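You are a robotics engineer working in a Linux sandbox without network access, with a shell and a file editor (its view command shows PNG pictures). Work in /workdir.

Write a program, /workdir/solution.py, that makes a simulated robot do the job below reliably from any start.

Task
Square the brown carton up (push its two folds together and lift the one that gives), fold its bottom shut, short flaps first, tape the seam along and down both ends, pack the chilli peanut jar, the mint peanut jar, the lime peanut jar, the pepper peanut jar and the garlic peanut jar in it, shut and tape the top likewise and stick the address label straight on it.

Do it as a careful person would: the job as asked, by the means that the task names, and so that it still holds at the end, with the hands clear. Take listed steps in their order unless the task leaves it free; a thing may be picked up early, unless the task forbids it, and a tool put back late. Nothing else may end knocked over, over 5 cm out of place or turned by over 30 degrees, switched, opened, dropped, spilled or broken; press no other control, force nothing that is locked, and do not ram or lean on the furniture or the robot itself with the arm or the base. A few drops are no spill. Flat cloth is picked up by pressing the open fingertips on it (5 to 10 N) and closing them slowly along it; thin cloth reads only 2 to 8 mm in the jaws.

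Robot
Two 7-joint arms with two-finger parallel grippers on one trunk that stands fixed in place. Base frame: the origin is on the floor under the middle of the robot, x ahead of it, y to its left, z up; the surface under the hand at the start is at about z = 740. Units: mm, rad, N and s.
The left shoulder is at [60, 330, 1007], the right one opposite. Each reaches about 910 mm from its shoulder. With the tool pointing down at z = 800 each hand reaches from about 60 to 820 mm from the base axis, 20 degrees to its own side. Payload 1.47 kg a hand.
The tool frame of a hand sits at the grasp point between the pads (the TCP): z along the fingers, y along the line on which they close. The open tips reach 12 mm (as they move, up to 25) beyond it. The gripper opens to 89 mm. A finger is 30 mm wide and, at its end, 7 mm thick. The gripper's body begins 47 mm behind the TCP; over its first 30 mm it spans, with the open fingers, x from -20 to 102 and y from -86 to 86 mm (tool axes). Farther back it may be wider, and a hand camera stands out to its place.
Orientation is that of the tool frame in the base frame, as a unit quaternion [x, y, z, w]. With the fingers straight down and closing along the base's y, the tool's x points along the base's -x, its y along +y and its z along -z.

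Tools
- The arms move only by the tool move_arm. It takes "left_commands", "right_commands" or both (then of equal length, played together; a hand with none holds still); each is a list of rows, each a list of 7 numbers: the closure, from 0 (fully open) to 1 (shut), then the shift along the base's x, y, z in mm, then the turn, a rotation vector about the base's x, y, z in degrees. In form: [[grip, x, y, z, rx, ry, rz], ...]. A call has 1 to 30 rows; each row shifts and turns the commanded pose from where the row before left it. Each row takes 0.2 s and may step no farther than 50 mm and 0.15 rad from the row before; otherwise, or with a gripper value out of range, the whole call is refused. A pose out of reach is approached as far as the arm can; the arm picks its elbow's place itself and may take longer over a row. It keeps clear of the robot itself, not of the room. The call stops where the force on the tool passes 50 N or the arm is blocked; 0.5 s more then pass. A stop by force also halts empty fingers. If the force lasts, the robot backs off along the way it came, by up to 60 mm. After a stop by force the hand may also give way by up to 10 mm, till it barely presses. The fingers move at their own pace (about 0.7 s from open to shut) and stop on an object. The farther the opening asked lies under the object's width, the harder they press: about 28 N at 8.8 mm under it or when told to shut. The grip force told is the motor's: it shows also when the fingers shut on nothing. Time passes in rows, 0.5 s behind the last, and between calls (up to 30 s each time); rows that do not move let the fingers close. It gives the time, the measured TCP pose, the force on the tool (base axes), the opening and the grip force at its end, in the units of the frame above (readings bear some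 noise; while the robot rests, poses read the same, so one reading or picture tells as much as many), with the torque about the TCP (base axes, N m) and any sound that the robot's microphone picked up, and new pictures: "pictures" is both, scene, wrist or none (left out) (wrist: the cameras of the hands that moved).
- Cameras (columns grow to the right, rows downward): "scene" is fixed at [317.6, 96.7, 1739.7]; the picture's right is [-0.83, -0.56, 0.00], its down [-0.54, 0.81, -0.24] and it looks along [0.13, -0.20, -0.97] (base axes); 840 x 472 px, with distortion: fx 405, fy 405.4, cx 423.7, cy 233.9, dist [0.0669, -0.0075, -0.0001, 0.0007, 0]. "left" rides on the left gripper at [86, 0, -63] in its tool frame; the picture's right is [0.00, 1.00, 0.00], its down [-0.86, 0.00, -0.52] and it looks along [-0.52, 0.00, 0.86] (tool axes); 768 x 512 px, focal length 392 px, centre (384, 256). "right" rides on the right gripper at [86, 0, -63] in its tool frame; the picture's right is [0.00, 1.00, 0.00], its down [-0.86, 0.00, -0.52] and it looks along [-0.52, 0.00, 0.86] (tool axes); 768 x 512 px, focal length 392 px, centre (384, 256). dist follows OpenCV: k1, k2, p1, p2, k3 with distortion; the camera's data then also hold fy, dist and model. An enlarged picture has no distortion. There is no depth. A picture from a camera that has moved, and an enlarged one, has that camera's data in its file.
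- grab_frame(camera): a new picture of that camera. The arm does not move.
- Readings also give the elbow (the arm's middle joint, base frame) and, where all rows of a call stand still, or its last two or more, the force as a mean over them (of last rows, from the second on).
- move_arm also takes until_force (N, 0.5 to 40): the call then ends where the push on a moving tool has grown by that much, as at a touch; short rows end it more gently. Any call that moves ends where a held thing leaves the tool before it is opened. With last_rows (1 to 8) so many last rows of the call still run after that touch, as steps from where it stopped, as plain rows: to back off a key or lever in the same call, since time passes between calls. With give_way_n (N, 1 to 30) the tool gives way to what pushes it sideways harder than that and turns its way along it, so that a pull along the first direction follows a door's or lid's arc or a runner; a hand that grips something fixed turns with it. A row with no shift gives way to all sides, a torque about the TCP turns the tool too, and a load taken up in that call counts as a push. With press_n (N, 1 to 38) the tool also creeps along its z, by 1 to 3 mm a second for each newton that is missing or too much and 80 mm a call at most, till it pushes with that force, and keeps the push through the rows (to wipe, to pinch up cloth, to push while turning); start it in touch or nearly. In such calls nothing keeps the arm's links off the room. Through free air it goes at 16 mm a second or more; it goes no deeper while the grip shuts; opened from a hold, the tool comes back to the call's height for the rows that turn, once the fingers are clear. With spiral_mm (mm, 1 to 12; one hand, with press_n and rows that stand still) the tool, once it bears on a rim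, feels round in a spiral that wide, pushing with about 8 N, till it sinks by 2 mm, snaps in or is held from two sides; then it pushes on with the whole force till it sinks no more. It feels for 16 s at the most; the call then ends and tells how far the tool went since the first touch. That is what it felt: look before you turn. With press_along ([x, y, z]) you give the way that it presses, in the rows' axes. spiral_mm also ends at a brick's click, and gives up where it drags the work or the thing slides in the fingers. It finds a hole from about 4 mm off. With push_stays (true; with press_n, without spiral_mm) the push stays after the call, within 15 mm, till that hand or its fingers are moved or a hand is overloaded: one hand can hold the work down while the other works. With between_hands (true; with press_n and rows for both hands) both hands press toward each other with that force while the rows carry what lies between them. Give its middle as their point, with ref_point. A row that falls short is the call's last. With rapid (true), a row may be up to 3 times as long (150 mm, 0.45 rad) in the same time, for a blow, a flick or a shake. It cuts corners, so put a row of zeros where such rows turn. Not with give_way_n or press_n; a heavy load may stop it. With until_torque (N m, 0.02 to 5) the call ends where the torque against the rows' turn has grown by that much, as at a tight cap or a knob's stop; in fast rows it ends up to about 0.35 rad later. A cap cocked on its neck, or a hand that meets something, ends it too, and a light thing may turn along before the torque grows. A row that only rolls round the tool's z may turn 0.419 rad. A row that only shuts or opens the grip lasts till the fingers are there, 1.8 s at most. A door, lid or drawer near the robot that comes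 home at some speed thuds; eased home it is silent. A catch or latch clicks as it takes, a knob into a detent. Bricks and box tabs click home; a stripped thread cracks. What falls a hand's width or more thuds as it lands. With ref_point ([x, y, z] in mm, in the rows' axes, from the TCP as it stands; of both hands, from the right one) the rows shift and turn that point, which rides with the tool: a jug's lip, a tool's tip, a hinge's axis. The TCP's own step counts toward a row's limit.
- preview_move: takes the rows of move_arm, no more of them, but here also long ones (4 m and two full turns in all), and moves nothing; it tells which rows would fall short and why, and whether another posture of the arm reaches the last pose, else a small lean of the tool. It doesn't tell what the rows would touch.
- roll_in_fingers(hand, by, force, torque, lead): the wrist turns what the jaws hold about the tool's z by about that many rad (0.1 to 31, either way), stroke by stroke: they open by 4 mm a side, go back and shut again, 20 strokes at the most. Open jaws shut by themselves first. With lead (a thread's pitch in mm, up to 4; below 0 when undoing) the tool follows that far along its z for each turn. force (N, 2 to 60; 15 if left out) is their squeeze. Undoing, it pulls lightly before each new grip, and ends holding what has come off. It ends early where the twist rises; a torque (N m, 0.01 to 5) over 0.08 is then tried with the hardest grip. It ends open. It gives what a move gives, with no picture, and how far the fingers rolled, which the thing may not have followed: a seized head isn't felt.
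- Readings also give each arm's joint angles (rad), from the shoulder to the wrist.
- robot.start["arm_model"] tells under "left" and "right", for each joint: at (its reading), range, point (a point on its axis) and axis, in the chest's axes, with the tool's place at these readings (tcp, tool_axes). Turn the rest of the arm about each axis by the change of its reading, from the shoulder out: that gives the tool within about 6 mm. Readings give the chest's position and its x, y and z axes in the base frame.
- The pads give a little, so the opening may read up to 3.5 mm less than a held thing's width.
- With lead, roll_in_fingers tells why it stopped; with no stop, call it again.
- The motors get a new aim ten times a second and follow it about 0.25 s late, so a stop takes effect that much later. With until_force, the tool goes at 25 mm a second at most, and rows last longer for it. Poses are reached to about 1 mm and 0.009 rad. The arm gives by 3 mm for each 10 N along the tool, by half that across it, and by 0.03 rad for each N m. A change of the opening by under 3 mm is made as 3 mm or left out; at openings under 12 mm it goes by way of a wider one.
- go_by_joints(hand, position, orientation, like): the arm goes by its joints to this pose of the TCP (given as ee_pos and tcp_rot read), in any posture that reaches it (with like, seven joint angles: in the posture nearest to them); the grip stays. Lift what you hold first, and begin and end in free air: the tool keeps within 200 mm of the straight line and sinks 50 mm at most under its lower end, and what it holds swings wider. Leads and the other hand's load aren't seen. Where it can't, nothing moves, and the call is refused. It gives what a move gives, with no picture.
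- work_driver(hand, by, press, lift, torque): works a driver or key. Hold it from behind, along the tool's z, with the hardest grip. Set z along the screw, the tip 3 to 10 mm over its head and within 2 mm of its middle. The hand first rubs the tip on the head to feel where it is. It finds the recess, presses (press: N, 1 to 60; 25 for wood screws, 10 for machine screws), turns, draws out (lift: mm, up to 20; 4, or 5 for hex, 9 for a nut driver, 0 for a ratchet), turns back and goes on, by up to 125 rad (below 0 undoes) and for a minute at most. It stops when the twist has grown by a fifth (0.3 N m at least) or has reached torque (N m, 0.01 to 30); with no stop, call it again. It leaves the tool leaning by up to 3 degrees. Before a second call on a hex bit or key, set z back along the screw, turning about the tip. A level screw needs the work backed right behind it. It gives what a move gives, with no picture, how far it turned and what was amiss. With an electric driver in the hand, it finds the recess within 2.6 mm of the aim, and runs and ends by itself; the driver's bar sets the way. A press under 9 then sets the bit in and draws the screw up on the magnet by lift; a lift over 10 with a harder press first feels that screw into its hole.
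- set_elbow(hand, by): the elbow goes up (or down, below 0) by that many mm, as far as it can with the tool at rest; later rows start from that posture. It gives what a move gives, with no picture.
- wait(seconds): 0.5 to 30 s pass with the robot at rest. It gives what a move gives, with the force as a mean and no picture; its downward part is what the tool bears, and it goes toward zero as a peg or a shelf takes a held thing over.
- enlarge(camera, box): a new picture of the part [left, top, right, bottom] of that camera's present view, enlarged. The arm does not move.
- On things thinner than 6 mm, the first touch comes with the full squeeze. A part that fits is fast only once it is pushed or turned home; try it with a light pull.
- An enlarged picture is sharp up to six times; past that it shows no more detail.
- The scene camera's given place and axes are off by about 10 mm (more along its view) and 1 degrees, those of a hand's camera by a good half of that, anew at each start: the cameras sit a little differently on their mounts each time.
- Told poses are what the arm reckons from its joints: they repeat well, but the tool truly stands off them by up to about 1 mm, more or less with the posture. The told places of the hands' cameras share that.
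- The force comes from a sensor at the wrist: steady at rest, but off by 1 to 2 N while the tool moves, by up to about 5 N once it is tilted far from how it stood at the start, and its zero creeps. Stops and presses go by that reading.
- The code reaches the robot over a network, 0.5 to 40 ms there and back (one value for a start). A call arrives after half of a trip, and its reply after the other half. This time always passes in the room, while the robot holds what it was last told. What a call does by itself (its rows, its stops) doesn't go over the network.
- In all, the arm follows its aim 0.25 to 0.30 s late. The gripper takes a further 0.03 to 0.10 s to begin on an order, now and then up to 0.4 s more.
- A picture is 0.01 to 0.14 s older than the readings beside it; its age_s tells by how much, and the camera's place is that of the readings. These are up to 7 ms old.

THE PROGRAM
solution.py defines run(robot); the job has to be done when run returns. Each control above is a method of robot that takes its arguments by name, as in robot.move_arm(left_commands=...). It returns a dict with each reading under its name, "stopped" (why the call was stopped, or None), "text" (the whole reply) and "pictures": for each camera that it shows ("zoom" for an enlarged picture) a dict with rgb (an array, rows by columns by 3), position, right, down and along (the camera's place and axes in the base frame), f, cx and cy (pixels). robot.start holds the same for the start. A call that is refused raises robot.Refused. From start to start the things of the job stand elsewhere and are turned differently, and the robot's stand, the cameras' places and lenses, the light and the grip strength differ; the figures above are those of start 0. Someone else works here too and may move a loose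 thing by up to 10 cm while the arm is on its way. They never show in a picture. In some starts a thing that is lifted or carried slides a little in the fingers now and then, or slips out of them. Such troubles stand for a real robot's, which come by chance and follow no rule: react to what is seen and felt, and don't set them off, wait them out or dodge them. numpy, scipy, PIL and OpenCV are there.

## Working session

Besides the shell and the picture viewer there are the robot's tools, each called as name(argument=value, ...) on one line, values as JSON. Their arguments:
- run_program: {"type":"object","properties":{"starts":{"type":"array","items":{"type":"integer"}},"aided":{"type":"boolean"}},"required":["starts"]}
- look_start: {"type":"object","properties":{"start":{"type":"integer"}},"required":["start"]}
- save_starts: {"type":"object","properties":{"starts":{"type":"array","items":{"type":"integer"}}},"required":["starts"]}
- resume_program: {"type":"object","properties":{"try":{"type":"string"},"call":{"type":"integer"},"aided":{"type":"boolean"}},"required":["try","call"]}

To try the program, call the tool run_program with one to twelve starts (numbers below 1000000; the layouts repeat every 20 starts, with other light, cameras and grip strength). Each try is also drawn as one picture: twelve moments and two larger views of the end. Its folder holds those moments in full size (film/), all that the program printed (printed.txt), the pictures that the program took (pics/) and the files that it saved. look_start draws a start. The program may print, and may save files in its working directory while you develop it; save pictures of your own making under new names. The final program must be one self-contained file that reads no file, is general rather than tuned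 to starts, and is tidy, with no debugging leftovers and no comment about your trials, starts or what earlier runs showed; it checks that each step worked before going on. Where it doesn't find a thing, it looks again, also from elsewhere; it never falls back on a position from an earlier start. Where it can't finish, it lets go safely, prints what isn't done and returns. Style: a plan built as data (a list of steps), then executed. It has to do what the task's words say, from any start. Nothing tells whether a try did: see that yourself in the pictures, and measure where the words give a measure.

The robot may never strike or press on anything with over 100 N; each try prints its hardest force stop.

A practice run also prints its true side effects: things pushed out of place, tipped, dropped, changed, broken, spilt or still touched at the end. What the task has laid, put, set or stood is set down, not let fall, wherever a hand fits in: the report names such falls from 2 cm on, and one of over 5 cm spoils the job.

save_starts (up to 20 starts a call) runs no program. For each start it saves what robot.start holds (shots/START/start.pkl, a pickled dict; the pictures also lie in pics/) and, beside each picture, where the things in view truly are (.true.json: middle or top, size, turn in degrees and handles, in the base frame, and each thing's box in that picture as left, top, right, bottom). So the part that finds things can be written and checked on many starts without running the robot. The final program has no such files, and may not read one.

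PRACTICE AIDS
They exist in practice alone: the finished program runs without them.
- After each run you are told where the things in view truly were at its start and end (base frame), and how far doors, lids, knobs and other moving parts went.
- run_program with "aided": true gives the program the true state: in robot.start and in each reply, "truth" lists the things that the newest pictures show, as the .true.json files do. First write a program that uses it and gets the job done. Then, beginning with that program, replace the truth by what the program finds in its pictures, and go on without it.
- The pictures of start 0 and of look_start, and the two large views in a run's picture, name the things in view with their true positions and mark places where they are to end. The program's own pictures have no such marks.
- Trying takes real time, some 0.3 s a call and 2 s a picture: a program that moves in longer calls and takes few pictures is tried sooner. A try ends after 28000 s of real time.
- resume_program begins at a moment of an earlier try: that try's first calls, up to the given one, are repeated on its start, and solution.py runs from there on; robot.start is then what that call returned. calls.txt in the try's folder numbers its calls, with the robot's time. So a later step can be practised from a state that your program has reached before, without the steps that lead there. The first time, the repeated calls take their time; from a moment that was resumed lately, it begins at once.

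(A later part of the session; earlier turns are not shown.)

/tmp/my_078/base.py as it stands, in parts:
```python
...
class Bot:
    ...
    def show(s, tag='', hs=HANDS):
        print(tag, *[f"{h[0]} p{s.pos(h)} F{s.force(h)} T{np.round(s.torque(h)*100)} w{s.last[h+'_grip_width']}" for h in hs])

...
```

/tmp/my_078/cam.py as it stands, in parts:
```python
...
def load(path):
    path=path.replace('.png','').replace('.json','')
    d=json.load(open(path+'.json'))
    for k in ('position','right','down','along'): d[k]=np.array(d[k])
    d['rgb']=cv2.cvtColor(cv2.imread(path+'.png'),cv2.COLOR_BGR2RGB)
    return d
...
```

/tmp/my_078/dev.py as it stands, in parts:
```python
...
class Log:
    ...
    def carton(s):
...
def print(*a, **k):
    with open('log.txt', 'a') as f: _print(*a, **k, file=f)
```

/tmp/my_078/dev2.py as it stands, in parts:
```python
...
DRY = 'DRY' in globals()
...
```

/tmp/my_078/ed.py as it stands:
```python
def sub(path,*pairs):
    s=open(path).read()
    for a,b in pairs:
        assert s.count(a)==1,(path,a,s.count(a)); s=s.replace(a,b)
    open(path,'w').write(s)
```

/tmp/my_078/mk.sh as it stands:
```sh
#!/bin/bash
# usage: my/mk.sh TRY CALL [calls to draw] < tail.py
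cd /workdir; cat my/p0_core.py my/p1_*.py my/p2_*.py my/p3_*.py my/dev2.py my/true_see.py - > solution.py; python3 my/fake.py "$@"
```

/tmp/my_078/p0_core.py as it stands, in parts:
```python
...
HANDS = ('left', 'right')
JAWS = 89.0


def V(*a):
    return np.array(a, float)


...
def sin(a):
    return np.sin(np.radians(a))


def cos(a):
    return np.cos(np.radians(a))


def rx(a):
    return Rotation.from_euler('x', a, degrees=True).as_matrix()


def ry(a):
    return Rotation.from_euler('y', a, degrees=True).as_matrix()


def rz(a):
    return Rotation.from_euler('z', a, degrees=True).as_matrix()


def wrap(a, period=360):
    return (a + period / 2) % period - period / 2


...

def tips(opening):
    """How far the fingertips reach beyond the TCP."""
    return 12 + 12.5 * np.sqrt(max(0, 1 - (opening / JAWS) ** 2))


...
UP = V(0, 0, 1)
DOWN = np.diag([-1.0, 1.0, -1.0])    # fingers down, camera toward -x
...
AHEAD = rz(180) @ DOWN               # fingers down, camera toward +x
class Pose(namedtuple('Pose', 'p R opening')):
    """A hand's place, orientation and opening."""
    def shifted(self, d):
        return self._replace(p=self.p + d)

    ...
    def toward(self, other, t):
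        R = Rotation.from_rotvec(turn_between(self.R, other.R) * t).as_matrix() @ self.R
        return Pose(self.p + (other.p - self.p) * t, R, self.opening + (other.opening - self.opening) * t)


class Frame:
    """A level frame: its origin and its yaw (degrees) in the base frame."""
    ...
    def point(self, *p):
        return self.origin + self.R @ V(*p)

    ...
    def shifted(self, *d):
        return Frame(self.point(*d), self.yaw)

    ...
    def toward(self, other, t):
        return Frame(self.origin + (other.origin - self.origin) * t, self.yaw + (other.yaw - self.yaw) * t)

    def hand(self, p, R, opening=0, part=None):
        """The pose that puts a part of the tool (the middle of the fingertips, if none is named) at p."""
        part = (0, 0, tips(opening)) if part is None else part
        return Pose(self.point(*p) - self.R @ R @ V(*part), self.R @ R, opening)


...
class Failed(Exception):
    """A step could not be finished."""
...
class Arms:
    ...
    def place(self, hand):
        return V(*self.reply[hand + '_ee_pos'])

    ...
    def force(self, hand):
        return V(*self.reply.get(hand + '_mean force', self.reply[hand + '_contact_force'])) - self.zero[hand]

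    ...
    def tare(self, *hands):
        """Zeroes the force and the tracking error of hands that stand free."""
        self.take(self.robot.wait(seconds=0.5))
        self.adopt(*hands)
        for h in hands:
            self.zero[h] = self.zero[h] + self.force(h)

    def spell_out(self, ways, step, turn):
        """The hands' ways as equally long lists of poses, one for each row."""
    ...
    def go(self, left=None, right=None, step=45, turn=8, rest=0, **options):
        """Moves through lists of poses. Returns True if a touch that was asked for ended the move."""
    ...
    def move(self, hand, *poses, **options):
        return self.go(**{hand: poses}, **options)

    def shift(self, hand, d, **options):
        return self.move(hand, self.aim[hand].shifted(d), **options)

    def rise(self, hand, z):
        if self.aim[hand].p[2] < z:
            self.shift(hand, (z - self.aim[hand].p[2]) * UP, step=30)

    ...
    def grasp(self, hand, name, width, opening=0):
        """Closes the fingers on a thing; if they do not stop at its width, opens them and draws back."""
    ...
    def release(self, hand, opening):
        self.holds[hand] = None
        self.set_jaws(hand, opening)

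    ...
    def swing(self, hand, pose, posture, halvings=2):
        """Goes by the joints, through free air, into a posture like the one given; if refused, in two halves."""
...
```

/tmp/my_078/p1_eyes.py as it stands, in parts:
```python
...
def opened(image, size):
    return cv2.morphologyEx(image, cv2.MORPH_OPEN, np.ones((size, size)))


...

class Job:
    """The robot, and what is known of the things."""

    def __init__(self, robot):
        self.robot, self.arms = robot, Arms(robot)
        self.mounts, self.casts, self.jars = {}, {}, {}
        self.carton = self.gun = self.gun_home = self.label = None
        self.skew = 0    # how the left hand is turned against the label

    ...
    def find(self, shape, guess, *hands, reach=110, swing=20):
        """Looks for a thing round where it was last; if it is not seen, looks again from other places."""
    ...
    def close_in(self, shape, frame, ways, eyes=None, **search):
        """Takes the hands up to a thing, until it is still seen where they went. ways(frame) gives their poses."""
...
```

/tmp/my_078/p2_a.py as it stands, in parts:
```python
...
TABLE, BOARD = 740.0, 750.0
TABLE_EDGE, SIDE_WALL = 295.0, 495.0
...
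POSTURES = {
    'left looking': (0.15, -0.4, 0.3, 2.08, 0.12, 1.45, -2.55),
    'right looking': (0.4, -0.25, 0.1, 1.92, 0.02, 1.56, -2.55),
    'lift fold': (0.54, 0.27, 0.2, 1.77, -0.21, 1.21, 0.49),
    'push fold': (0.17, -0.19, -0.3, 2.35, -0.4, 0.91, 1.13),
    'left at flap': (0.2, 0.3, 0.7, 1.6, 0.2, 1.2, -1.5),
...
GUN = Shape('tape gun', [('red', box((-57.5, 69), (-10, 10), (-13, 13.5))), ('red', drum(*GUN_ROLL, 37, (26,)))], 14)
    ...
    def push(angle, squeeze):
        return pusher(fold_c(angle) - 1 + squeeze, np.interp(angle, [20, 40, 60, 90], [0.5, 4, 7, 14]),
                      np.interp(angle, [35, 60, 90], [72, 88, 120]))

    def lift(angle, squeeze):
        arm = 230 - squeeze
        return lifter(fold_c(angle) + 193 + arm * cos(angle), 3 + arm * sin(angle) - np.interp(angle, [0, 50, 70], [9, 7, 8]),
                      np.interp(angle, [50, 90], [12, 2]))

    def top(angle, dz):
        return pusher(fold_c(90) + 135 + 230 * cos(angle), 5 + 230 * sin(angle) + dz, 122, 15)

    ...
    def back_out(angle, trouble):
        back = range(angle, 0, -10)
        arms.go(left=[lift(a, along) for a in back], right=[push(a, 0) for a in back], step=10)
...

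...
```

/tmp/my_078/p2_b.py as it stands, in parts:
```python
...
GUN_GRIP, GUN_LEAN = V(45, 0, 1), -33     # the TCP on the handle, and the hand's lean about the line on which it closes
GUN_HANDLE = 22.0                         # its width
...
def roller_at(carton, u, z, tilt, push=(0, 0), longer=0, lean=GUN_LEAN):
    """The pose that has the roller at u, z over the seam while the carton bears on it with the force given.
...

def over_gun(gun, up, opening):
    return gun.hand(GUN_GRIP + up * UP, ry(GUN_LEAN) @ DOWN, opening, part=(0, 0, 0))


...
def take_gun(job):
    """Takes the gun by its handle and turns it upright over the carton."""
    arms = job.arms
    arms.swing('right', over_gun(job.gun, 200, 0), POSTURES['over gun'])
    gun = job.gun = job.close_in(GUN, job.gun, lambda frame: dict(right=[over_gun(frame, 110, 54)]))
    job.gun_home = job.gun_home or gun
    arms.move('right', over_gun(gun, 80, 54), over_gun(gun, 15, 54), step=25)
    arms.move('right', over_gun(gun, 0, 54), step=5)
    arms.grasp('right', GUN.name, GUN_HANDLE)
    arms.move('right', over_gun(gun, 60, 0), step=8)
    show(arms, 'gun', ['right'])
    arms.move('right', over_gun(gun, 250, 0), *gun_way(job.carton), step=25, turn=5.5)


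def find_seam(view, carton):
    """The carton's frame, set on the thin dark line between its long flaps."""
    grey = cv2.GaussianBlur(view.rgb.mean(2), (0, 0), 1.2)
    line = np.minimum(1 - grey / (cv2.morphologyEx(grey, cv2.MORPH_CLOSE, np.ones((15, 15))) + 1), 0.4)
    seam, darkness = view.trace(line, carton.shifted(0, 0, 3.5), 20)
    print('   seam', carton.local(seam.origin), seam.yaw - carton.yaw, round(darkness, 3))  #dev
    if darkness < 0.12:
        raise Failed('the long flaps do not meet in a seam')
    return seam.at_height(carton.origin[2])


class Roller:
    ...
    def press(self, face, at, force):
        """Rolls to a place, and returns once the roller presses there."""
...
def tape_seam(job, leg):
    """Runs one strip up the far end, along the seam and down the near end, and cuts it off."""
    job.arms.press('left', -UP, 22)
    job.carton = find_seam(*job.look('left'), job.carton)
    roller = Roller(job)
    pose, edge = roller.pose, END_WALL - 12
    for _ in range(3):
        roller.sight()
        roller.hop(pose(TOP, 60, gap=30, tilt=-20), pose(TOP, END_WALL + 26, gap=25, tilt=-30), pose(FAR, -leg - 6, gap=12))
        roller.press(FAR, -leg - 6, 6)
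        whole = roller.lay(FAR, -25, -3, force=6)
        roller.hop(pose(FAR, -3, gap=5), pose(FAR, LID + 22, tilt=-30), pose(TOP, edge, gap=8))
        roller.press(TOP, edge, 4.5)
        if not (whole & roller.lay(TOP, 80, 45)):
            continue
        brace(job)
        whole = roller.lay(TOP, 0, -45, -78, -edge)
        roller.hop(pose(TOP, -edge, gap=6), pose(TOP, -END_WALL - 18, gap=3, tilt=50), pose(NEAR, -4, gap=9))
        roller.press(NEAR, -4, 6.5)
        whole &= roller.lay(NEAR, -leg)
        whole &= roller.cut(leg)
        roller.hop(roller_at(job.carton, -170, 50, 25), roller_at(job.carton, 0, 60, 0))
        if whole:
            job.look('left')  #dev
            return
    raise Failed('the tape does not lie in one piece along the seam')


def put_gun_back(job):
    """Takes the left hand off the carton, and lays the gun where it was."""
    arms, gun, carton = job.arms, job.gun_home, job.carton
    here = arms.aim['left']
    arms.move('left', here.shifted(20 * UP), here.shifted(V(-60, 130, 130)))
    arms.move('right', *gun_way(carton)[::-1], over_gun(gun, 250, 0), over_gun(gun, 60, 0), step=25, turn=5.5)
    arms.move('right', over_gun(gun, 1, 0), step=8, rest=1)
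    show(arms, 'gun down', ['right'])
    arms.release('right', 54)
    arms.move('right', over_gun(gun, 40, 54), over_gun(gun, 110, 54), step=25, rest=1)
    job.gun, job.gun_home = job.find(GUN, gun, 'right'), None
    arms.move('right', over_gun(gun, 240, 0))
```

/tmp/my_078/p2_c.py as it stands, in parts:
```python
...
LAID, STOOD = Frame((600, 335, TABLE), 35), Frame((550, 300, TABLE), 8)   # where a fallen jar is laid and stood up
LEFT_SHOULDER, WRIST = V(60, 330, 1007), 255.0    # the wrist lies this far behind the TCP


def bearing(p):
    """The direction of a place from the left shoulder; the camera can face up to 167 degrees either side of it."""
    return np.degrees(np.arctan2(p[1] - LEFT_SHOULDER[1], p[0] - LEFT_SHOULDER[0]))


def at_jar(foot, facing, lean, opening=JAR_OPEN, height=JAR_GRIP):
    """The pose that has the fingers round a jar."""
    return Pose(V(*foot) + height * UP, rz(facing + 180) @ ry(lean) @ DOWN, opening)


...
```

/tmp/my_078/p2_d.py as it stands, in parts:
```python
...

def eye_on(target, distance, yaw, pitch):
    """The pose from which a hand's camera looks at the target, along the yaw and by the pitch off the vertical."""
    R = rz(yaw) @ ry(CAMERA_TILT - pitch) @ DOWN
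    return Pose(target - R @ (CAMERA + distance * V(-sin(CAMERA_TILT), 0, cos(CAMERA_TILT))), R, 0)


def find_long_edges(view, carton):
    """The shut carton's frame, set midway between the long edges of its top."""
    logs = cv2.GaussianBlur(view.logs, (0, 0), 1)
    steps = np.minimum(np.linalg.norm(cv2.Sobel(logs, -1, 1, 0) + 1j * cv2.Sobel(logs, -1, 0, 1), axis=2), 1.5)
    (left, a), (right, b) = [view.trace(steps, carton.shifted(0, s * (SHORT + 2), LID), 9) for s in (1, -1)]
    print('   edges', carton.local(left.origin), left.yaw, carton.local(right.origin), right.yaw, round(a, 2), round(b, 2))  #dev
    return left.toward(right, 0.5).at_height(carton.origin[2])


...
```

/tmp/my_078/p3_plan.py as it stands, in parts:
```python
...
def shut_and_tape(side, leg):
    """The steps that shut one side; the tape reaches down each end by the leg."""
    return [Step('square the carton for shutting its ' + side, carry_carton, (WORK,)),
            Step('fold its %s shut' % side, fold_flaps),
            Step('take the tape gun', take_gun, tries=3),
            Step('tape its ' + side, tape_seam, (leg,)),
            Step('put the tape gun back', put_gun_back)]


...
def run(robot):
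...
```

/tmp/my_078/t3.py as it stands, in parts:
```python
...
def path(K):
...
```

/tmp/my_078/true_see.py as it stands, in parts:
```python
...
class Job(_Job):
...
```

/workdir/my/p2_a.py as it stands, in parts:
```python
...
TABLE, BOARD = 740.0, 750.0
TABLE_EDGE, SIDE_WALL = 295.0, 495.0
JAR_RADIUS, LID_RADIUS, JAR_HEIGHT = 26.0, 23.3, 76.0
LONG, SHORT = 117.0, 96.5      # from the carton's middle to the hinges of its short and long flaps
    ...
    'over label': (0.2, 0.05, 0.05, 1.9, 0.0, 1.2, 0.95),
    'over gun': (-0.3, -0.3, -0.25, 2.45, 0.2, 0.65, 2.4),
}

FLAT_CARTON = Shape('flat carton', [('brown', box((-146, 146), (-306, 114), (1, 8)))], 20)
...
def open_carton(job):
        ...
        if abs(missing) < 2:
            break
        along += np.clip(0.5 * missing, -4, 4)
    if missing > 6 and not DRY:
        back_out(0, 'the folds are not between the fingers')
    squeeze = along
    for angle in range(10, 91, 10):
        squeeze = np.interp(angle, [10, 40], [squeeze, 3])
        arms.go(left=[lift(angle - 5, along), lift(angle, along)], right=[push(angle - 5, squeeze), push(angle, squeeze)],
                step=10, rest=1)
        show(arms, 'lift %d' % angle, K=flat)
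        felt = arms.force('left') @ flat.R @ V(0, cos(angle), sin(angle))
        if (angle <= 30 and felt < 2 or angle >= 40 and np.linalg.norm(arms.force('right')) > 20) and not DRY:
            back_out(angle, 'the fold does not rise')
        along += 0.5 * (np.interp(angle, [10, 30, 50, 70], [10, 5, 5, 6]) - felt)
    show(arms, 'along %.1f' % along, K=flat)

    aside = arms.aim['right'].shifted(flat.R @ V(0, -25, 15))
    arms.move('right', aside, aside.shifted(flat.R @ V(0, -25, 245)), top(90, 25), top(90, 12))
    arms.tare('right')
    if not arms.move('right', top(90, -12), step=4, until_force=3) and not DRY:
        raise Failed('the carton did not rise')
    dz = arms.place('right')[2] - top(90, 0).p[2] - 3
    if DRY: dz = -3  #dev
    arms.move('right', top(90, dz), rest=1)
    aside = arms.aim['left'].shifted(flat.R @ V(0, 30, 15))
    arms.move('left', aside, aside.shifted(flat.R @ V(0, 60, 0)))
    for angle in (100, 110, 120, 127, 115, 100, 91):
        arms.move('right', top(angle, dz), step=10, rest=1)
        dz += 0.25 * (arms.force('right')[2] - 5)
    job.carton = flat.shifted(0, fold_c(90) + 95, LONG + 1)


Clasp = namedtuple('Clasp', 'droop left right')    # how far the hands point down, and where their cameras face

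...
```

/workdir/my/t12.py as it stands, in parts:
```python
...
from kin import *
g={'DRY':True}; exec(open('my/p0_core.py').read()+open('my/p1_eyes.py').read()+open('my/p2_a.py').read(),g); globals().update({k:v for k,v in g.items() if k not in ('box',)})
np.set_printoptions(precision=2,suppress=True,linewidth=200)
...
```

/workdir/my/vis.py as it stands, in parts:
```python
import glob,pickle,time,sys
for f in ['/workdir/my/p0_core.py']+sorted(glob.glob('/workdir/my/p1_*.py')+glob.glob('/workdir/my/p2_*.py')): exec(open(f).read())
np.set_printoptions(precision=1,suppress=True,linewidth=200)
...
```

```bash
cd /workdir; for r in 079_start19 079_start16 079_start25; do echo $r; sed -n '/lift 30/,/^== 1\|FAILED/p' runs/$r/log.txt | sed 's/ w0.0//g' | cut -c1-150| head -14; python3 - $r <<'E'
import json,sys,re,numpy as np
r=sys.argv[1]
m=re.findall(r'see flat carton \[(.*?)\] (\S+)',open(f'runs/{r}/log.txt').read())[-1]
o=np.array(m[0].split(),float); a=np.radians(float(m[1])); R=np.array([[np.cos(a),-np.sin(a),0],[np.sin(a),np.cos(a),0],[0,0,1]])
np.set_printoptions(precision=1,suppress=True)
for l in open(f'runs/{r}/states.jsonl'):
    s=json.loads(l)
    if 30<=s['n']<=43 and 'left_ee_pos' in s:
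        T={t['name']:t for t in s.get('truth',[]) or []}
        print(s['n'], *[f"{h[0]} {(np.array(s[h+'_ee_pos'])-o)@R} {np.array(s[h+'_contact_force'])@R}" for h in ('left','right')])
E
done
```

```text
079_start19
[24] lift 30 l p[  2.1 119.8 132.4] F[0.4 9.1 2.9] r p[  -2.2 -284.9   28.7] F[ -1.5 -11.1  -0.2]
[25] lift 40 l p[  2.2 119.4 167.9] F[0.6 7.4 3.5] r p[  -2.  -264.6   29.5] F[-0.1 -8.4 -0.9]
[26] lift 50 l p[  2.3 118.6 198.5] F[0.3 5.8 4.2] r p[  -1.7 -239.9   29.9] F[-0.3 -8.2 -0.6]
[27] lift 60 l p[  1.5 117.7 222.5] F[0.3 5.6 6.4] r p[  -1.2 -211.6   29.6] F[-0.5 -8.2 -0.5]
[28] lift 70 l p[  1.7 106.2 241.1] F[-0.2  4.3  7.3] r p[  -0.4 -189.9   30. ] F[ 0.  -8.3  0. ]
[29] lift 80 l p[  2.3  68.1 253. ] F[0.9 2.2 6.9] r p[  -0.5 -191.    28.7] F[ 0.7 -3.4  0.3]
[30] lift 90 l p[  1.7  28.6 257.3] F[1.1 1.2 5.9] r p[  -0.1 -194.    28.3] F[-0.7 -4.2  3. ]
[30] along -3.0 l p[  1.7  28.6 257.3] F[1.1 1.2 5.9] r p[  -0.1 -194.    28.3] F[-0.7 -4.2  3. ]
   [33 move_arm] stopped in row 4 (right hand): touch
== 1 open the flat carton 43 t 83 [0.48, 0.22, 0.23, 1.65, -0.08, 1.3, 0.7] [-0.13, -0.18, 0.26, 2.24, 0.69, 1.09, 1.39]
30 l [  1.8  28.7 257.3] [0.8 0.8 6. ] r [  -0.2 -194.    28.3] [-1.1 -3.7  3.2]
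31 l [  1.8  28.2 257.4] [1.6 0.8 6. ] r [ -0.5 -36.  275.5] [ 0.6 -1.9  0.7]
32 l [  1.8  28.2 257.4] [1.6 0.7 6.2] r [ -0.5 -35.9 275.4] [ 0.2 -2.   0.7]
33 l [  2.1  28.3 257.4] [ 0.  -0.6  0.5] r [  0.2 -36.1 265.2] [ 0.4 -1.7  0.3]
34 l [  0.   28.5 252.3] [ 0.  -0.1 -0.3] r [  0.4 -36.2 265.4] [ 0.4 -2.   0.5]
35 l [  0.   28.6 252.4] [-0.1 -0.1 -0.1] r [  0.1 -34.4 262.3] [ 0.6 -1.8  0.7]
36 l [ -0.1 118.6 267.2] [-0.3 -0.4 -0.3] r [  0.1 -34.5 262.3] [ 0.5 -1.8  0.4]
37 l [ -0.  118.8 267.5] [-0.5 -0.5  0.1] r [ -0.3 -74.6 258.9] [ 0.4 -1.7  0.4]
38 l [ -0.  118.8 267.5] [-0.4 -0.5  0.3] r [  -0.2 -112.9  247.3] [ 0.5 -1.9  0.5]
39 l [ -0.  118.8 267.5] [-0.5 -0.6  0.2] r [  -0.3 -149.9  228.9] [ 0.4 -1.7  0.4]
40 l [ -0.  118.8 267.5] [-0.7 -0.4  0.2] r [  -0.6 -173.5  212.3] [ 0.4 -1.6  0.6]
41 l [ -0.  118.8 267.5] [-0.4 -0.5  0.1] r [  -0.5 -131.5  236. ] [ 0.3 -2.   0.5]
42 l [ -0.  118.8 267.5] [-0.5 -0.4  0.1] r [ -0.9 -74.7 252.4] [ 0.4 -1.9  0.2]
43 l [ -0.  118.8 267.5] [-0.5 -0.3  0. ] r [ -0.6 -38.5 254.9] [ 0.2 -1.9  0.3]
079_start16
[24] lift 30 l p[  2.4 120.7 133.4] F[0.1 9.2 2.6] r p[  -0.5 -284.1   29.2] F[ -0.4 -10.   -0.3]
[25] lift 40 l p[  1.7 119.7 167.9] F[-0.1  7.1  3.5] r p[  -0.3 -264.2   29.8] F[-0.4 -8.2  0. ]
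[26] lift 50 l p[  2.2 118.3 198.8] F[0.7 5.1 4.2] r p[   0.  -239.    30.4] F[ 0.3 -7.1  0.1]
[27] lift 60 l p[  1.9 117.7 222.9] F[0.7 5.  4.7] r p[  -0.3 -210.3   30.1] F[ 0.1 -6.5 -0.2]
[28] lift 70 l p[  1.9 106.9 240.9] F[0.5 3.9 5.8] r p[   1.3 -189.3   30.5] F[ 0.1 -6.2 -0.2]
[29] lift 80 l p[  1.8  68.9 252.4] F[1.3 2.4 6.7] r p[   1.4 -190.5   29.3] F[ 0.3 -4.1 -0.1]
[30] lift 90 l p[  1.5  28.7 256.6] F[1.6 0.8 7.6] r p[   1.4 -193.3   29.3] F[ 0.1 -0.9  3.9]
[30] along -1.7 l p[  1.5  28.7 256.6] F[1.6 0.8 7.6] r p[   1.4 -193.3   29.3] F[ 0.1 -0.9  3.9]
   [33 move_arm] stopped in row 4 (right hand): touch
== 1 open the flat carton 43 t 80 [0.51, 0.22, 0.2, 1.66, -0.08, 1.29, 0.71] [-0.14, -0.18, 0.25, 2.21, 0.68, 1.13, 1.39]
30 l [  1.4  28.7 256.6] [1.8 1.  7.7] r [   1.5 -193.3   29.3] [-0.1 -0.9  4.1]
31 l [  1.7  29.  256.6] [2.1 0.9 7.7] r [  0.5 -34.6 274.9] [-0.   0.2 -0.1]
32 l [  1.7  29.  256.6] [2.2 0.9 7.6] r [  0.6 -35.1 275.2] [-0.2  0.4  0.3]
33 l [  2.   29.1 256.9] [0.4 0.6 1.5] r [  1.7 -35.1 267. ] [0.3 0.2 0.7]
34 l [  1.9  28.6 256.4] [2.4 0.5 7.2] r [  0.4 -34.8 266.9] [-0.   0.6  0.4]
35 l [  1.7  28.2 256.5] [2.3 0.8 7.4] r [ -0.2 -35.7 266.9] [0.6 0.3 4.9]
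36 l [ -1.  118.2 264.7] [ 0.1  0.  -0.4] r [  0.1 -35.7 266.8] [0.8 0.8 4.3]
37 l [ -0.6 118.4 265.4] [0.3 0.2 0. ] r [ -0.1 -76.  262.9] [1.  0.2 4.9]
38 l [ -0.6 118.4 265.4] [ 0.2  0.3 -0.1] r [   0.9 -115.2  252.3] [ 1.  -0.6  4.4]
39 l [ -0.6 118.4 265.4] [0.3 0.3 0. ] r [  -0.3 -152.   235. ] [ 1.2 -1.4  4.1]
40 l [ -0.6 118.4 265.4] [0.3 0.2 0.1] r [  -0.3 -174.   216.8] [0.1 0.6 0.8]
41 l [ -0.7 118.4 265.4] [0.3 0.3 0. ] r [  -0.  -132.9  241. ] [-0.8 -0.   1.7]
42 l [ -0.8 118.5 265.4] [0.3 0.2 0. ] r [  0.5 -76.5 261.2] [-2.  -1.   7.2]
43 l [ -0.8 118.5 265.4] [0.2 0.3 0. ] r [  0.9 -39.8 266.7] [-1.9  0.1  8.7]
079_start25
[24] lift 30 l p[ 34.9 123.5 131.4] F[ 0.3 15.5  2.5] r p[  27.  -291.6   30.1] F[ -0.7 -18.1   0.2]
[25] lift 40 l p[ 32.8 120.5 169.3] F[-0.4  6.   2.7] r p[  29.1 -263.6   30.3] F[-0.  -5.2 -0.2]
[26] lift 50 l p[ 33.1 118.8 199.4] F[0.6 5.2 3.2] r p[  29.4 -240.1   30. ] F[-0.5 -6.3 -0.3]
[27] lift 60 l p[ 32.7 118.1 223.3] F[0.8 5.1 5.1] r p[  29.  -210.9   30.6] F[-0.8 -5.7 -0.6]
[28] lift 70 l p[ 32.1 107.3 241.9] F[0.  4.3 6.8] r p[  29.3 -188.4   30.8] F[-1.  -4.5 -0.9]
[29] lift 80 l p[ 32.   69.1 253.6] F[0.9 2.5 6.8] r p[  30.  -190.9   29.9] F[-0.4 -4.  -0.6]
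[30] lift 90 l p[ 32.5  29.8 257.3] F[2.7 1.2 6.4] r p[  29.9 -193.5   28.7] F[-0.4 -3.3  1.2]
[30] along -2.7 l p[ 32.5  29.8 257.3] F[2.7 1.2 6.4] r p[  29.9 -193.5   28.7] F[-0.4 -3.3  1.2]
   [33 move_arm] stopped in row 4 (right hand): touch
== 1 open the flat carton 43 t 83 [0.51, 0.43, 0.21, 1.36, -0.11, 1.38, 0.77] [-0.09, 0.06, 0.16, 1.94, 0.59, 1.2, 1.34]
30 l [ 32.5  29.8 257.3] [2.4 1.4 5.9] r [  29.7 -193.5   28.7] [-0.2 -3.2  1.6]
31 l [ 32.5  30.  257.3] [1.8 0.9 5.9] r [ 28.9 -34.5 274.5] [-0.3 -0.7 -0.3]
32 l [ 32.5  30.  257.3] [1.9 1.  5.8] r [ 29.  -34.9 274.8] [-0.5 -0.6 -0.3]
33 l [ 32.4  29.9 258.1] [0.1 0.7 0.2] r [ 29.4 -35.  265.9] [-0.  -0.4  0.6]
34 l [ 32.1  29.5 257.6] [2.6 1.3 6.5] r [ 29.2 -35.1 266. ] [-0.5 -0.8  0.4]
35 l [ 32.1  29.3 257.6] [3.4 0.5 6.2] r [ 30.1 -35.3 265.6] [-2.9 -0.4  4.8]
36 l [ 29.5 118.6 266.6] [-0.3  0.1 -0.8] r [ 30.4 -35.1 265.6] [-0.7 -0.1  4.4]
37 l [ 30.2 118.8 266.2] [-0.5  0.1 -0.7] r [ 31.2 -75.8 261.8] [ 1.5 -0.4  4. ]
38 l [ 30.1 118.7 266.2] [-0.4  0.1 -0.7] r [  31.3 -114.9  251.3] [ 1.2 -1.1  3.2]
39 l [ 30.1 118.8 266.2] [-0.5  0.2 -0.7] r [  30.4 -151.4  232.8] [ 0.5 -1.7  2.5]
40 l [ 30.2 118.8 266.2] [-0.3  0.2 -0.7] r [  29.7 -174.6  215.6] [ 0.  -1.   0.9]
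41 l [ 30.1 118.8 266.2] [-0.5  0.1 -0.7] r [  29.7 -133.   240.7] [-0.7 -1.7  2.3]
42 l [ 30.1 118.8 266.2] [-0.4  0.1 -0.8] r [ 30.4 -76.4 260.8] [-1.3 -1.8  6.5]
43 l [ 30.  118.9 266.2] [-0.5  0.1 -0.8] r [ 30.2 -39.3 265.7] [-1. -1.  8.]
```

```bash
cd /workdir; python3 - <<'E'
import re,glob,numpy as np
# how low does the felt force get in good lifts?
for a in range(40,91,10):
    v=[]
    for f in glob.glob('runs/07[1-9]*/log.txt'):
        for m in re.finditer(r'lift %d l p\[.*?\] F\[(.*?)\]'%a,open(f).read()):
            F=np.array(m.group(1).split(),float); v.append(F[1]*np.cos(np.radians(a))+F[2]*np.sin(np.radians(a)))
    print(a,len(v),np.round(np.sort(v)[:4],1),round(max(v),1))
E
cat my/ed.py; cat my/top.sh; head -40 my/topple.py; for i in $(seq 0 15); do python3 -c "
import json
T={}
for c in ('scene','left','right'): T.update({t['name']:t for t in json.load(open('shots/$i/pics/000_%s.true.json'%c))['things']})
g=T.get('red tape gun'); print($i, g and (g['handles'],g['yaw']))"; done
```

```text
40 23 [0.4 3.8 5.  6.3] 9.1
50 23 [0.3 3.  5.  5.6] 9.0
60 23 [0.2 4.7 5.  5.8] 8.3
70 23 [0.3 5.8 6.1 6.6] 9.5
80 23 [-0.2  6.4  6.6  6.9] 9.8
90 23 [0.3 5.1 5.7 5.9] 9.0
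def sub(path,*pairs):
    s=open(path).read()
    for a,b in pairs:
        assert s.count(a)==1,(path,a,s.count(a)); s=s.replace(a,b)
    open(path,'w').write(s)
#!/bin/bash
cd /workdir; d=$(ls -d runs/$1* | head -1); n=$(grep "== 10" $d/log.txt | sed 's/.*packing //; s/ t .*//'); echo call $n
(cat my/topple.py; printf 'def run(robot):\n    %s(robot, %s, %s)\n' $2 "$(cat $d/job_$n.txt)" "$3") | my/mk.sh $(basename $d) $n | cut -c1-220
def topple(job, name, x, y, facing):
    arms = job.arms; lean = SLOTS[name][3]
    take_jar(job, name)
    swing_over(arms, at_jar((x, y, 0), facing, lean))
    arms.move('left', at_jar((x, y, BOARD), facing, lean + 58, JAR_HELD, height=130), at_jar((x, y, BOARD), facing, lean + 58, JAR_HELD, height=48), step=20)
    arms.release('left', 80); arms.shift('left', 120 * UP); arms.move('left', at_jar((x, y, BOARD), facing, 0, 70, height=200))
def shoot(job):
    for y in (120, 350):
        swing_over(job.arms, V(490, y - 60, 0), 90, 20)
        v, = job.look('left')
        if not DRY: pickle.dump(dict(views=[(cv2.imencode('.png', v.rgb)[1], v.f, v.middle, v.place, v.axes)], casts=[job.casts['left']], shape=('a', [], 1), guess=None, found=None, true=None, y=y, truth={n: LOG.truth[n] for n in LOG.seen}), open(f'lying_{LOG.n}.pkl', 'wb'))
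def data(robot, state, places):
    job = Job(robot, state=state)
    for k, (name, *place) in enumerate(places):
        with suppress(Missed): topple(job, name, *place)
        job.arms.set_jaws('left', 70); del job.jars[name]
        if k in (0, 2, 4): shoot(job)
def drystand(robot, state, places):
    job = Job(robot, state=state)
    for x, y, yaw in places:
        sys.stdout.write(f'--- {x} {y} {yaw}\n')
        swing_over(job.arms, at_jar(V(490, 290, 0), 90, 20))
        job.jars['lime'] = stand_jar_up(job, 'lime', Frame((x, y, 745), yaw)); take_jar(job, 'lime'); swing_over(job.arms, at_jar(job.carton.origin, -70, -10))
import sys
def recover(robot, state, places):
    job = Job(robot, state=state)
    for name, *place in places:
        with suppress(Missed): topple(job, name, *place)
        try: perform(job, [s for s in PLAN if s.arguments == (name,)][0])
        except Failed: return
0 None
1 None
2 None
3 None
4 None
5 None
6 None
7 None
8 None
9 None
10 None
11 None
12 None
13 None
14 None
15 None
```

```bash
cd /workdir; python3 - <<'E'
import sys; sys.path.insert(0,'my')
from ed import sub
sub('my/p2_a.py',
("""        arms.go(left=[lift(angle - 5, along), lift(angle, along)], right=[push(angle - 5, squeeze), push(angle, squeeze)],
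                step=10, rest=1)
""","""        try:
            arms.go(left=[lift(angle - 5, along), lift(angle, along)], right=[push(angle - 5, squeeze), push(angle, squeeze)],
                    step=10, rest=1)
        except Failed:
            back_out(angle, 'the folds have jammed')
"""),
("if (angle <= 30 and felt < 2 or angle >= 40 and np.linalg.norm(arms.force('right')) > 20) and not DRY:",
 "if (felt < 1.5 or angle >= 40 and np.linalg.norm(arms.force('right')) > 20) and not DRY:"),
("""top(90, 25), top(90, 12))
    arms.tare('right')
    if not arms.move('right', top(90, -12), step=4, until_force=3) and not DRY:
        raise Failed('the carton did not rise')
    dz = arms.place('right')[2] - top(90, 0).p[2] - 3
    if DRY: dz = -3  #dev
    arms.move('right', top(90, dz), rest=1)
""","""top(90, 25), top(90, 9))
    arms.tare('right')
    arms.press('right', -UP, 5, tries=8)
    dz = arms.aim['right'].p[2] - top(90, 0).p[2]
    show(arms, 'top %.1f' % dz, K=flat)
"""),
("""        dz += 0.25 * (arms.force('right')[2] - 5)
""","""        dz += 0.25 * (arms.force('right')[2] - 5)
    show(arms, 'bent %.1f' % dz, K=flat)
    if arms.force('right')[2] < 2 and not DRY:
        raise Failed('the carton has not stayed open')
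"""),
("""    'over gun': (-0.3, -0.3, -0.25, 2.45, 0.2, 0.65, 2.4),
""","""    'over gun': (-0.3, -0.3, -0.25, 2.45, 0.2, 0.65, 2.4),
    'over fallen gun': (-0.4, 0.0, -0.1, 1.95, 0.0, 1.25, 0.0),
"""),
("""TABLE_EDGE, SIDE_WALL = 295.0, 495.0
""","""TABLE_EDGE, SIDE_WALL = 295.0, 495.0
"""))
sub('my/p0_core.py',
("""JAWS = 89.0

""","""JAWS = 89.0
WRIST = 255.0    # how far the wrist lies behind the TCP
SHOULDERS = {'left': (60, 330, 1007), 'right': (60, -330, 1007)}

"""),
("""def tips(opening):""","""def bearing(hand, p):
    \"\"\"The direction of a place from a shoulder; the hand's camera can face up to 167 degrees either side of it.\"\"\"
    x, y, _ = p - SHOULDERS[hand]
    return np.degrees(np.arctan2(y, x))


def tips(opening):"""))
s=open('my/p2_c.py').read()
a=s.index("LEFT_SHOULDER, WRIST ="); b=s.index("def at_jar(")
s=s[:a]+"\n\n"+s[b:]
s=s.replace("bearing(","bearing('left', ").replace("LEFT_SHOULDER","SHOULDERS['left']")
open('my/p2_c.py','w').write(s)
s=open('my/p2_d.py').read()
a=s.index("def eye_on("); b=s.index("def find_long_edges(")
eye=s[a:b]; open('my/p2_d.py','w').write(s[:a]+s[b:])
sub('my/p1_eyes.py',("class Job:",eye+"class Job:"))
s=open('my/p2_b.py').read()
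a=s.index("def over_gun("); b=s.index("def find_seam(")
s=s[:a]+'''def over_gun(gun, up, opening, R=ry(GUN_LEAN) @ DOWN):
    return gun.hand(GUN_GRIP + up * UP, R, opening, part=(0, 0, 0))


def gun_way(carton):
    """The stations at which the gun is turned from lying to upright."""
    return [Pose(V(500, -450, 1130), rz(90) @ ry(11) @ rx(-30) @ ry(-37) @ DOWN, 0), roller_at(carton, 150, 60, -30)]


def lift_gun(arms, grip):
    """Brings the open fingers down to a pose at the gun's handle, shuts them and lifts the gun a little."""
    arms.move('right', grip.shifted(80 * UP), grip.shifted(15 * UP), step=25)
    arms.move('right', grip, step=5)
    arms.grasp('right', GUN.name, GUN_HANDLE)
    arms.shift('right', 60 * UP, step=8)
    show(arms, 'gun', ['right'])


def lay_gun(arms, grip):
    """Lowers the gun onto the table, lets go of it and lifts the hand."""
    arms.move('right', grip.opened(0).shifted(UP), step=8, rest=1)
    show(arms, 'gun down', ['right'])
    arms.release('right', grip.opening)
    arms.move('right', grip.shifted(40 * UP), grip.shifted(110 * UP), step=25, rest=1)


def bring_gun_home(job):
    """Looks over the table for the gun that has slipped out of the fingers, and lays it at its place."""
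    arms, home = job.arms, job.gun_home

    def grip(gun):
        turn = wrap(gun.yaw - bearing('right', gun.origin))
        return over_gun(gun, 0, 54, rz(np.clip(turn, -165, 165) - turn) @ AHEAD)

    def above(gun):
        arms.swing('right', grip(gun).shifted(250 * UP), POSTURES['over fallen gun'])
        return dict(right=[grip(gun).shifted(140 * UP)])

    for _ in range(5):
        arms.rise('right', TABLE + 330)
        arms.swing('right', eye_on(home.point(70, 0, 0), 430, 180, 10), POSTURES['over fallen gun'])
        gun = job.find(GUN, home, 'right', reach=200, swing=180)
        if np.linalg.norm(gun.origin - home.origin) < 20 and abs(wrap(gun.yaw - home.yaw)) < 6:
            job.gun, job.gun_home = Frame(gun.origin, wrap(gun.yaw)), None
            return
        with suppress(Missed):
            gun = job.close_in(GUN, gun, above)
            lift_gun(arms, grip(gun))
            towards = bearing('right', gun.origin)
            start = Frame(gun.origin, towards + np.clip(wrap(gun.yaw - towards), -165, 165))
            arms.move('right', *[over_gun(start.toward(home, t), 60, 0, AHEAD) for t in (0.25, 0.5, 0.75, 1)], step=25, turn=5.5)
            lay_gun(arms, grip(home))
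    raise Failed('the tape gun cannot be laid at its place')


def take_gun(job):
    """Takes the gun by its handle and turns it upright over the carton."""
    arms = job.arms
    if job.gun_home:
        bring_gun_home(job)
    arms.swing('right', over_gun(job.gun, 200, 0), POSTURES['over gun'])
    gun = job.gun_home = job.close_in(GUN, job.gun, lambda frame: dict(right=[over_gun(frame, 110, 54)]))
    lift_gun(arms, over_gun(gun, 0, 54))
    arms.move('right', over_gun(gun, 250, 0), *gun_way(job.carton), step=25, turn=5.5)


'''+s[b:]
a=s.index("    arms.move('right', *gun_way(carton)[::-1]")
s=s[:a]+'''    try:
        arms.move('right', *gun_way(carton)[::-1], over_gun(gun, 250, 0), over_gun(gun, 60, 0), step=25, turn=5.5)
        lay_gun(arms, over_gun(gun, 0, 54))
        job.gun, job.gun_home = job.find(GUN, gun, 'right'), None
    except Missed:
        bring_gun_home(job)
    arms.move('right', over_gun(gun, 240, 0))
'''
open('my/p2_b.py','w').write(s)
E
grep -n "gun_home" my/*.py | grep -v "^my/t" | cut -c1-150; grep -h "see tape gun" runs/07*/log.txt | awk '$1=="[7]"' | cut -c1-60 | sort -u | head -40
```

```text
my/p1_eyes.py:241:        self.carton = self.gun = self.gun_home = self.label = None
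my/p2_b.py:50:def bring_gun_home(job):
my/p2_b.py:52:    arms, home = job.arms, job.gun_home
my/p2_b.py:67:            job.gun, job.gun_home = Frame(gun.origin, wrap(gun.yaw)), None
my/p2_b.py:82:    if job.gun_home:
my/p2_b.py:83:        bring_gun_home(job)
my/p2_b.py:85:    gun = job.gun_home = job.close_in(GUN, job.gun, lambda frame: dict(right=[over_gun(frame, 110, 54)]))
my/p2_b.py:225:    arms, gun, carton = job.arms, job.gun_home, job.carton
my/p2_b.py:231:        job.gun, job.gun_home = job.find(GUN, gun, 'right'), None
my/p2_b.py:233:        bring_gun_home(job)
[7] see tape gun [ 363.5 -534.6  769. ] 0.3 fit 0.85 moved 4
[7] see tape gun [ 363.6 -535.1  769. ] 0.3 fit 0.85 moved 4
[7] see tape gun [ 371.3 -552.5  769. ] 5.1 fit 0.55 moved 4
[7] see tape gun [ 371.5 -551.9  769. ] 5.0 fit 0.58 moved 4
[7] see tape gun [ 371.9 -551.1  769. ] 4.9 fit 0.76 moved 4
[7] see tape gun [ 382.  -565.7  769. ] 15.0 fit 0.46 moved 
[7] see tape gun [ 383.6 -564.9  769. ] 15.1 fit 0.60 moved 
[7] see tape gun [ 383.7 -565.2  769. ] 15.1 fit 0.57 moved 
[7] see tape gun [ 384.2 -556.   769. ] 0.8 fit 0.81 moved 3
[7] see tape gun [ 384.3 -556.3  769. ] 0.9 fit 0.69 moved 3
[7] see tape gun [ 384.7 -546.3  769. ] -6.0 fit 0.80 moved 
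[7] see tape gun [ 384.8 -546.1  769. ] -6.1 fit 0.75 moved 
[7] see tape gun [ 384.9 -546.3  769. ] -6.2 fit 0.80 moved 
[7] see tape gun [ 385.6 -532.5  769. ] -6.0 fit 0.74 moved 
[7] see tape gun [ 386.  -554.6  769. ] 2.1 fit 0.72 moved 2
[7] see tape gun [ 387.7 -512.7  769. ] -11.1 fit 0.86 moved
[7] see tape gun [ 388.2 -513.6  769. ] -10.9 fit 0.82 moved
[7] see tape gun [ 388.3 -556.7  769. ] 2.3 fit 0.79 moved 2
[7] see tape gun [ 398.2 -552.9  769. ] -6.4 fit 0.76 moved 
[7] see tape gun [ 398.6 -552.6  769. ] -6.4 fit 0.82 moved 
[7] see tape gun [ 398.8 -553.   769. ] -6.4 fit 0.79 moved 
[7] see tape gun [ 399.  -552.7  769. ] -6.3 fit 0.77 moved 
[7] see tape gun [ 400.3 -491.2  769. ] -22.2 fit 0.56 moved
[7] see tape gun [ 400.6 -492.6  769. ] -22.1 fit 0.84 moved
[7] see tape gun [ 401.3 -536.6  769. ] -13.7 fit 0.77 moved
[7] see tape gun [ 402.4 -536.3  769. ] -13.8 fit 0.87 moved
[7] see tape gun [ 402.5 -536.4  769. ] -13.8 fit 0.83 moved
[7] see tape gun [ 407.5 -535.4  769. ] 7.2 fit 0.89 moved 5
[7] see tape gun [ 407.6 -537.1  769. ] 6.9 fit 0.78 moved 4
[7] see tape gun [ 410.3 -551.   769. ] 0.4 fit 0.76 moved 1
[7] see tape gun [ 410.5 -552.   769. ] 0.1 fit 0.83 moved 1
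[7] see tape gun [ 410.6 -552.1  769. ] 0.1 fit 0.83 moved 1
[7] see tape gun [ 410.7 -587.3  769. ] 9.3 fit 0.61 moved 4
[7] see tape gun [ 410.9 -550.6  769. ] 0.4 fit 0.80 moved 1
[7] see tape gun [ 411.  -524.1  769. ] -13.5 fit 0.87 moved
[7] see tape gun [ 411.  -552.8  769. ] 0.4 fit 0.86 moved 1
[7] see tape gun [ 411.5 -524.1  769. ] -14.1 fit 0.89 moved
[7] see tape gun [ 412.2 -550.8  769. ] 0.4 fit 0.81 moved 1
[7] see tape gun [ 412.5 -541.6  769. ] 13.7 fit 0.86 moved 
[7] see tape gun [ 412.6 -542.8  769. ] 13.7 fit 0.71 moved 
```

```bash
cd /workdir; python3 - <<'E'
import sys; sys.path.insert(0,'my')
from ed import sub
sub('my/p2_b.py',
("""def lift_gun(arms, grip):
    \"\"\"Brings the open fingers down to a pose at the gun's handle, shuts them and lifts the gun a little.\"\"\"
""","""def grasp_gun(arms, grip):
    \"\"\"Brings the open fingers down to a pose at the gun's handle and shuts them.\"\"\"
"""),
("""    arms.grasp('right', GUN.name, GUN_HANDLE)
    arms.shift('right', 60 * UP, step=8)
    show(arms, 'gun', ['right'])
""","""    arms.grasp('right', GUN.name, GUN_HANDLE)
"""),
("""            lift_gun(arms, grip(gun))
""","""            grasp_gun(arms, grip(gun))
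            arms.shift('right', 60 * UP, step=8)
"""),
("""    gun = job.gun_home = job.close_in(GUN, job.gun, lambda frame: dict(right=[over_gun(frame, 110, 54)]))
    lift_gun(arms, over_gun(gun, 0, 54))
""","""    gun = job.close_in(GUN, job.gun, lambda frame: dict(right=[over_gun(frame, 110, 54)]))
    grasp_gun(arms, over_gun(gun, 0, 54))
    job.gun_home = gun
    arms.move('right', over_gun(gun, 60, 0), step=8)
    show(arms, 'gun', ['right'])
"""),
("""        job.gun, job.gun_home = job.find(GUN, gun, 'right'), None
    except Missed:
        bring_gun_home(job)
    arms.move('right', over_gun(gun, 240, 0))
""","""        job.gun, job.gun_home = job.find(GUN, gun, 'right'), None
        arms.move('right', over_gun(gun, 240, 0))
    except Missed:
        bring_gun_home(job)
"""),
("""    job.arms.press('left', -UP, 22)
    job.carton = find_seam""","""    if not job.arms.holds['right']:
        take_gun(job)
    job.arms.press('left', -UP, 22)
    job.carton = find_seam"""))
sub('my/p3_plan.py',("tape_seam, (leg,)),","tape_seam, (leg,), tries=3),"))
E
cat > my/drop.py <<'E'
def tell(job):
    if DRY: return
    job.robot.grab_frame(camera='scene'); t = job.robot.truth['red tape gun']
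    print('  TRUE', 'red tape gun' in job.robot.seen, {k: v for k, v in t.items() if k not in ('name', 'size', 'box')})
def drops(robot, state, rows):
    job = Job(robot, state=state); arms = job.arms
    for k in rows:
        arms.swing('right', over_gun(job.gun, 200, 0), POSTURES['over gun'])
        gun = job.close_in(GUN, job.gun, lambda frame: dict(right=[over_gun(frame, 110, 54)]))
        grasp_gun(arms, over_gun(gun, 0, 54)); job.gun_home = gun
        arms.move('right', over_gun(gun, 60, 0), step=8)
        track = arms.spell_out({'right': [over_gun(gun, 250, 0), *gun_way(job.carton), roller_at(job.carton, 60, 57, -20), roller_at(job.carton, 5, 35, -15)]}, 25, 5.5)['right']
        print('DROP', k, 'of', len(track), track[k].p)
        arms.holds['right'] = None
        arms.go(right=track[:k] + [p.opened(30) for p in (track + track[-1:] * 3)[k:k + 3]], rest=3)
        tell(job)
        try: bring_gun_home(job)
        except Failed as e: print('FAILED', e); tell(job); return
        tell(job)
E
cat > my/drop.sh <<'E'
#!/bin/bash
cd /workdir; d=$(ls -d runs/$1* | head -1); n=$(grep "== ${4:-4} " $d/log.txt | sed 's/.*shut //; s/ t .*//'); echo call $n
(cat my/drop.py; printf 'def run(robot):\n    %s(robot, %s, %s)\n' $2 "$(cat $d/job_$n.txt)" "$3") | my/mk.sh $(basename $d) $n | cut -c1-220
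E
chmod +x my/drop.sh; my/drop.sh 079_start16 drops "[8,12,16,20]" | grep -v "link 8"; cat log.txt | tail; cat my/fake.py | head -80
```

```text
call 90
dry ok 46 calls 70 s {'left': array([ 0.3,  0.2,  0.5,  1.9, -0.2,  0.8, -1.3]), 'right': array([-0.4, -0.2, -0.1,  2. ,  0.2,  1.1, -0.6])}
"""dry run: python3 my/fake.py TRY CALL  (kinematics only)"""
import sys,json,pickle,os; sys.path.insert(0,'/workdir/my')
from kin import *
H=('left','right')
def state(tr,call):
    if call==0:
        s=pickle.load(open(f'/workdir/shots/{tr}/start.pkl','rb')); return s
    d=f'/workdir/runs/{tr}'; S=[json.loads(l) for l in open(d+'/states.jsonl')]
    n=len([l for l in open(d+'/calls.txt') if l.strip() and l.split()[0].isdigit()])
    return S[call-(n-len(S))-1]
class Refused(Exception): pass
class Fake:
    Refused=Refused
    def __init__(s,st,verbose=True):
        s.start=dict(st,text=''); s.q={h:np.array(st[h+'_joint angles']) for h in H}
        s.p={h:(np.array(st[h+'_ee_pos']),Rot.from_quat(st[h+'_tcp_rot']).as_matrix()) for h in H}; s.w={h:st[h+'_grip_width'] for h in H}; s.n=0; s.t=0; s.extra={}; s.trace=[]; s.rec=[]; s.warn=0
    def reply(s,text=''):
        r={'stopped':None,'text':text,'truth':[],'pictures':{'left':0,'right':0},'time':s.t}
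        for h in H:
            r[h+'_ee_pos']=list(s.p[h][0]); r[h+'_tcp_rot']=list(Rot.from_matrix(s.p[h][1]).as_quat()); r[h+'_contact_force']=[0,0,0]; r[h+'_wrist_torque']=[0,0,0]; r[h+'_grip_width']=s.w[h]; r[h+'_finger_force']=0; r[h+'_joint angles']=list(s.q[h])
        return r
    def move_arm(s,left_commands=None,right_commands=None,**kw):
        s.n+=1; C={h:c for h,c in zip(H,(left_commands,right_commands)) if c}; W={}
        def note(k,v,info=''):
            if k not in W or v<W[k][0]: W[k]=(round(float(v),2),info)
        for i in range(len(list(C.values())[0])):
            s.t+=0.2
            for h,c in C.items():
                row=c[i]; p,R=s.p[h]; p=p+np.array(row[1:4]); R=Rot.from_rotvec(np.radians(row[4:7])).as_matrix()@R; s.p[h]=(p,R); s.w[h]=89*(1-row[0])
                q,e=ik(h,p,R,s.q[h])
                if e>1: note(h+' UNREACHABLE',-e,f'row {i} {np.round(p)} q{np.round(q,2)}')
                if np.abs(q-s.q[h]).max()>0.6: note(h+' jump',-np.abs(q-s.q[h]).max(),f'row {i}')
                s.q[h]=q
                if q[3]<0.75: note(h+' stretched',q[3],f'row {i} {np.round(p)}')
                m=np.minimum(q-LO,HI-q)
                if m.min()<0.1: note(h+' limit',m.min(),f'j{m.argmin()+1} row {i}')
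                for k,(d,l) in clear(h,q,s.w[h],extra=s.extra).items():
                    if d<(12 if l<8 else 1) and not (k=='table' and l==8): note(f'{h} {k}',d,f'link {l} row {i}')
                d=self_clear(h,q,s.w[h])
                if d<15: note(h+' self',d,f'row {i}')
            s.rec.append((s.n,{h:s.p[h]+(s.w[h],) for h in H}))
            d=pair_clear(s.q['left'],s.q['right'],s.w['left'],s.w['right'])
            if d[0]<(25 if min(d[1:])>=7 else 55): note('pair',d[0],f'links {d[1:]} row {i}')
        s.t+=0.5; s.trace.append({h:s.q[h].copy() for h in H})
        W={k:v for k,v in W.items() if not (k=='right gun')}; s.warn+=bool(W)
        if W and s.warn<=120: sys.stdout.write(f'call {s.n}: '+'; '.join(f'{k} {v[0]} {v[1]}' for k,v in W.items())+'\n')
        return s.reply()
    def go_by_joints(s,hand,position,orientation,like=None):
        s.n+=1; h=hand; p=np.array(position); R=Rot.from_quat(orientation).as_matrix()
        q,e=ik(h,p,R,like if like is not None else s.q[h],it=150); W=[]
        if e>1: W.append(f'UNREACHABLE {e:.0f}')
        if like is not None and np.abs(q-like).max()>0.7: W.append(f'far from like {np.round(q,2).tolist()}')
        q0=s.q[h]; p0=s.p[h][0]; worst={}
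        for t in np.linspace(0,1,15):
            s.q[h]=q0+(q-q0)*t; a=fk(h,s.q[h])[0]
            v={k:d for k,(d,l) in clear(h,s.q[h],s.w[h],extra=s.extra).items()}; v['self']=self_clear(h,s.q[h],s.w[h])-10; v['pair']=pair_clear(s.q['left'],s.q['right'],s.w['left'],s.w['right'])[0]-35
            v['line']=200-np.linalg.norm(a-(p0+(p-p0)*np.clip((a-p0)@(p-p0)/max(1,(p-p0)@(p-p0)),0,1))); v['sink']=a[2]-min(p0[2],p[2])+35
            for k,d in v.items(): worst[k]=min(worst.get(k,1e9),d)
        W+=[f'{k} {d:.0f}' for k,d in worst.items() if d<20]
        s.p[h]=(p,R); s.t+=3; s.rec.append((s.n,{h:s.p[h]+(s.w[h],) for h in H})); s.trace.append({h:s.q[h].copy() for h in H})
        if W: sys.stdout.write(f'call {s.n} swing {h}: '+'; '.join(W)+'\n')
        return s.reply()
    def __getattr__(s,name):
        def f(**kw): s.n+=1; s.trace.append({h:s.q[h].copy() for h in H}); return s.reply()
        return f
if __name__=='__main__':
    os.makedirs('/tmp/dry',exist_ok=True); src=open('/workdir/solution.py').read(); os.chdir('/tmp/dry'); open('log.txt','w'); g={'DRY':True,'TRY':sys.argv[1]}; exec(src,g)
    f=Fake(state(sys.argv[1],int(sys.argv[2]))); g['FAKE']=f; g['run'](f); pickle.dump(f.rec,open('/tmp/dry/rows.pkl','wb')); print(*[l for l in open('log.txt') if l.startswith(('FAIL',))],sep='',end=''); print('dry ok',f.n,'calls',round(f.t),'s',{h:np.round(f.q[h],2) for h in H})
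    if len(sys.argv)>3:
        ims=[view([caps(h,f.trace[int(k)-1][h],f.w[h]) for h in H],list(WORLD.values())[:5]+g.get('BOXES',[]),0.33) for k in sys.argv[3:]]
        cv2.imwrite('/workdir/my/a.png',np.vstack(ims))cat: log.txt: No such file or directory
```

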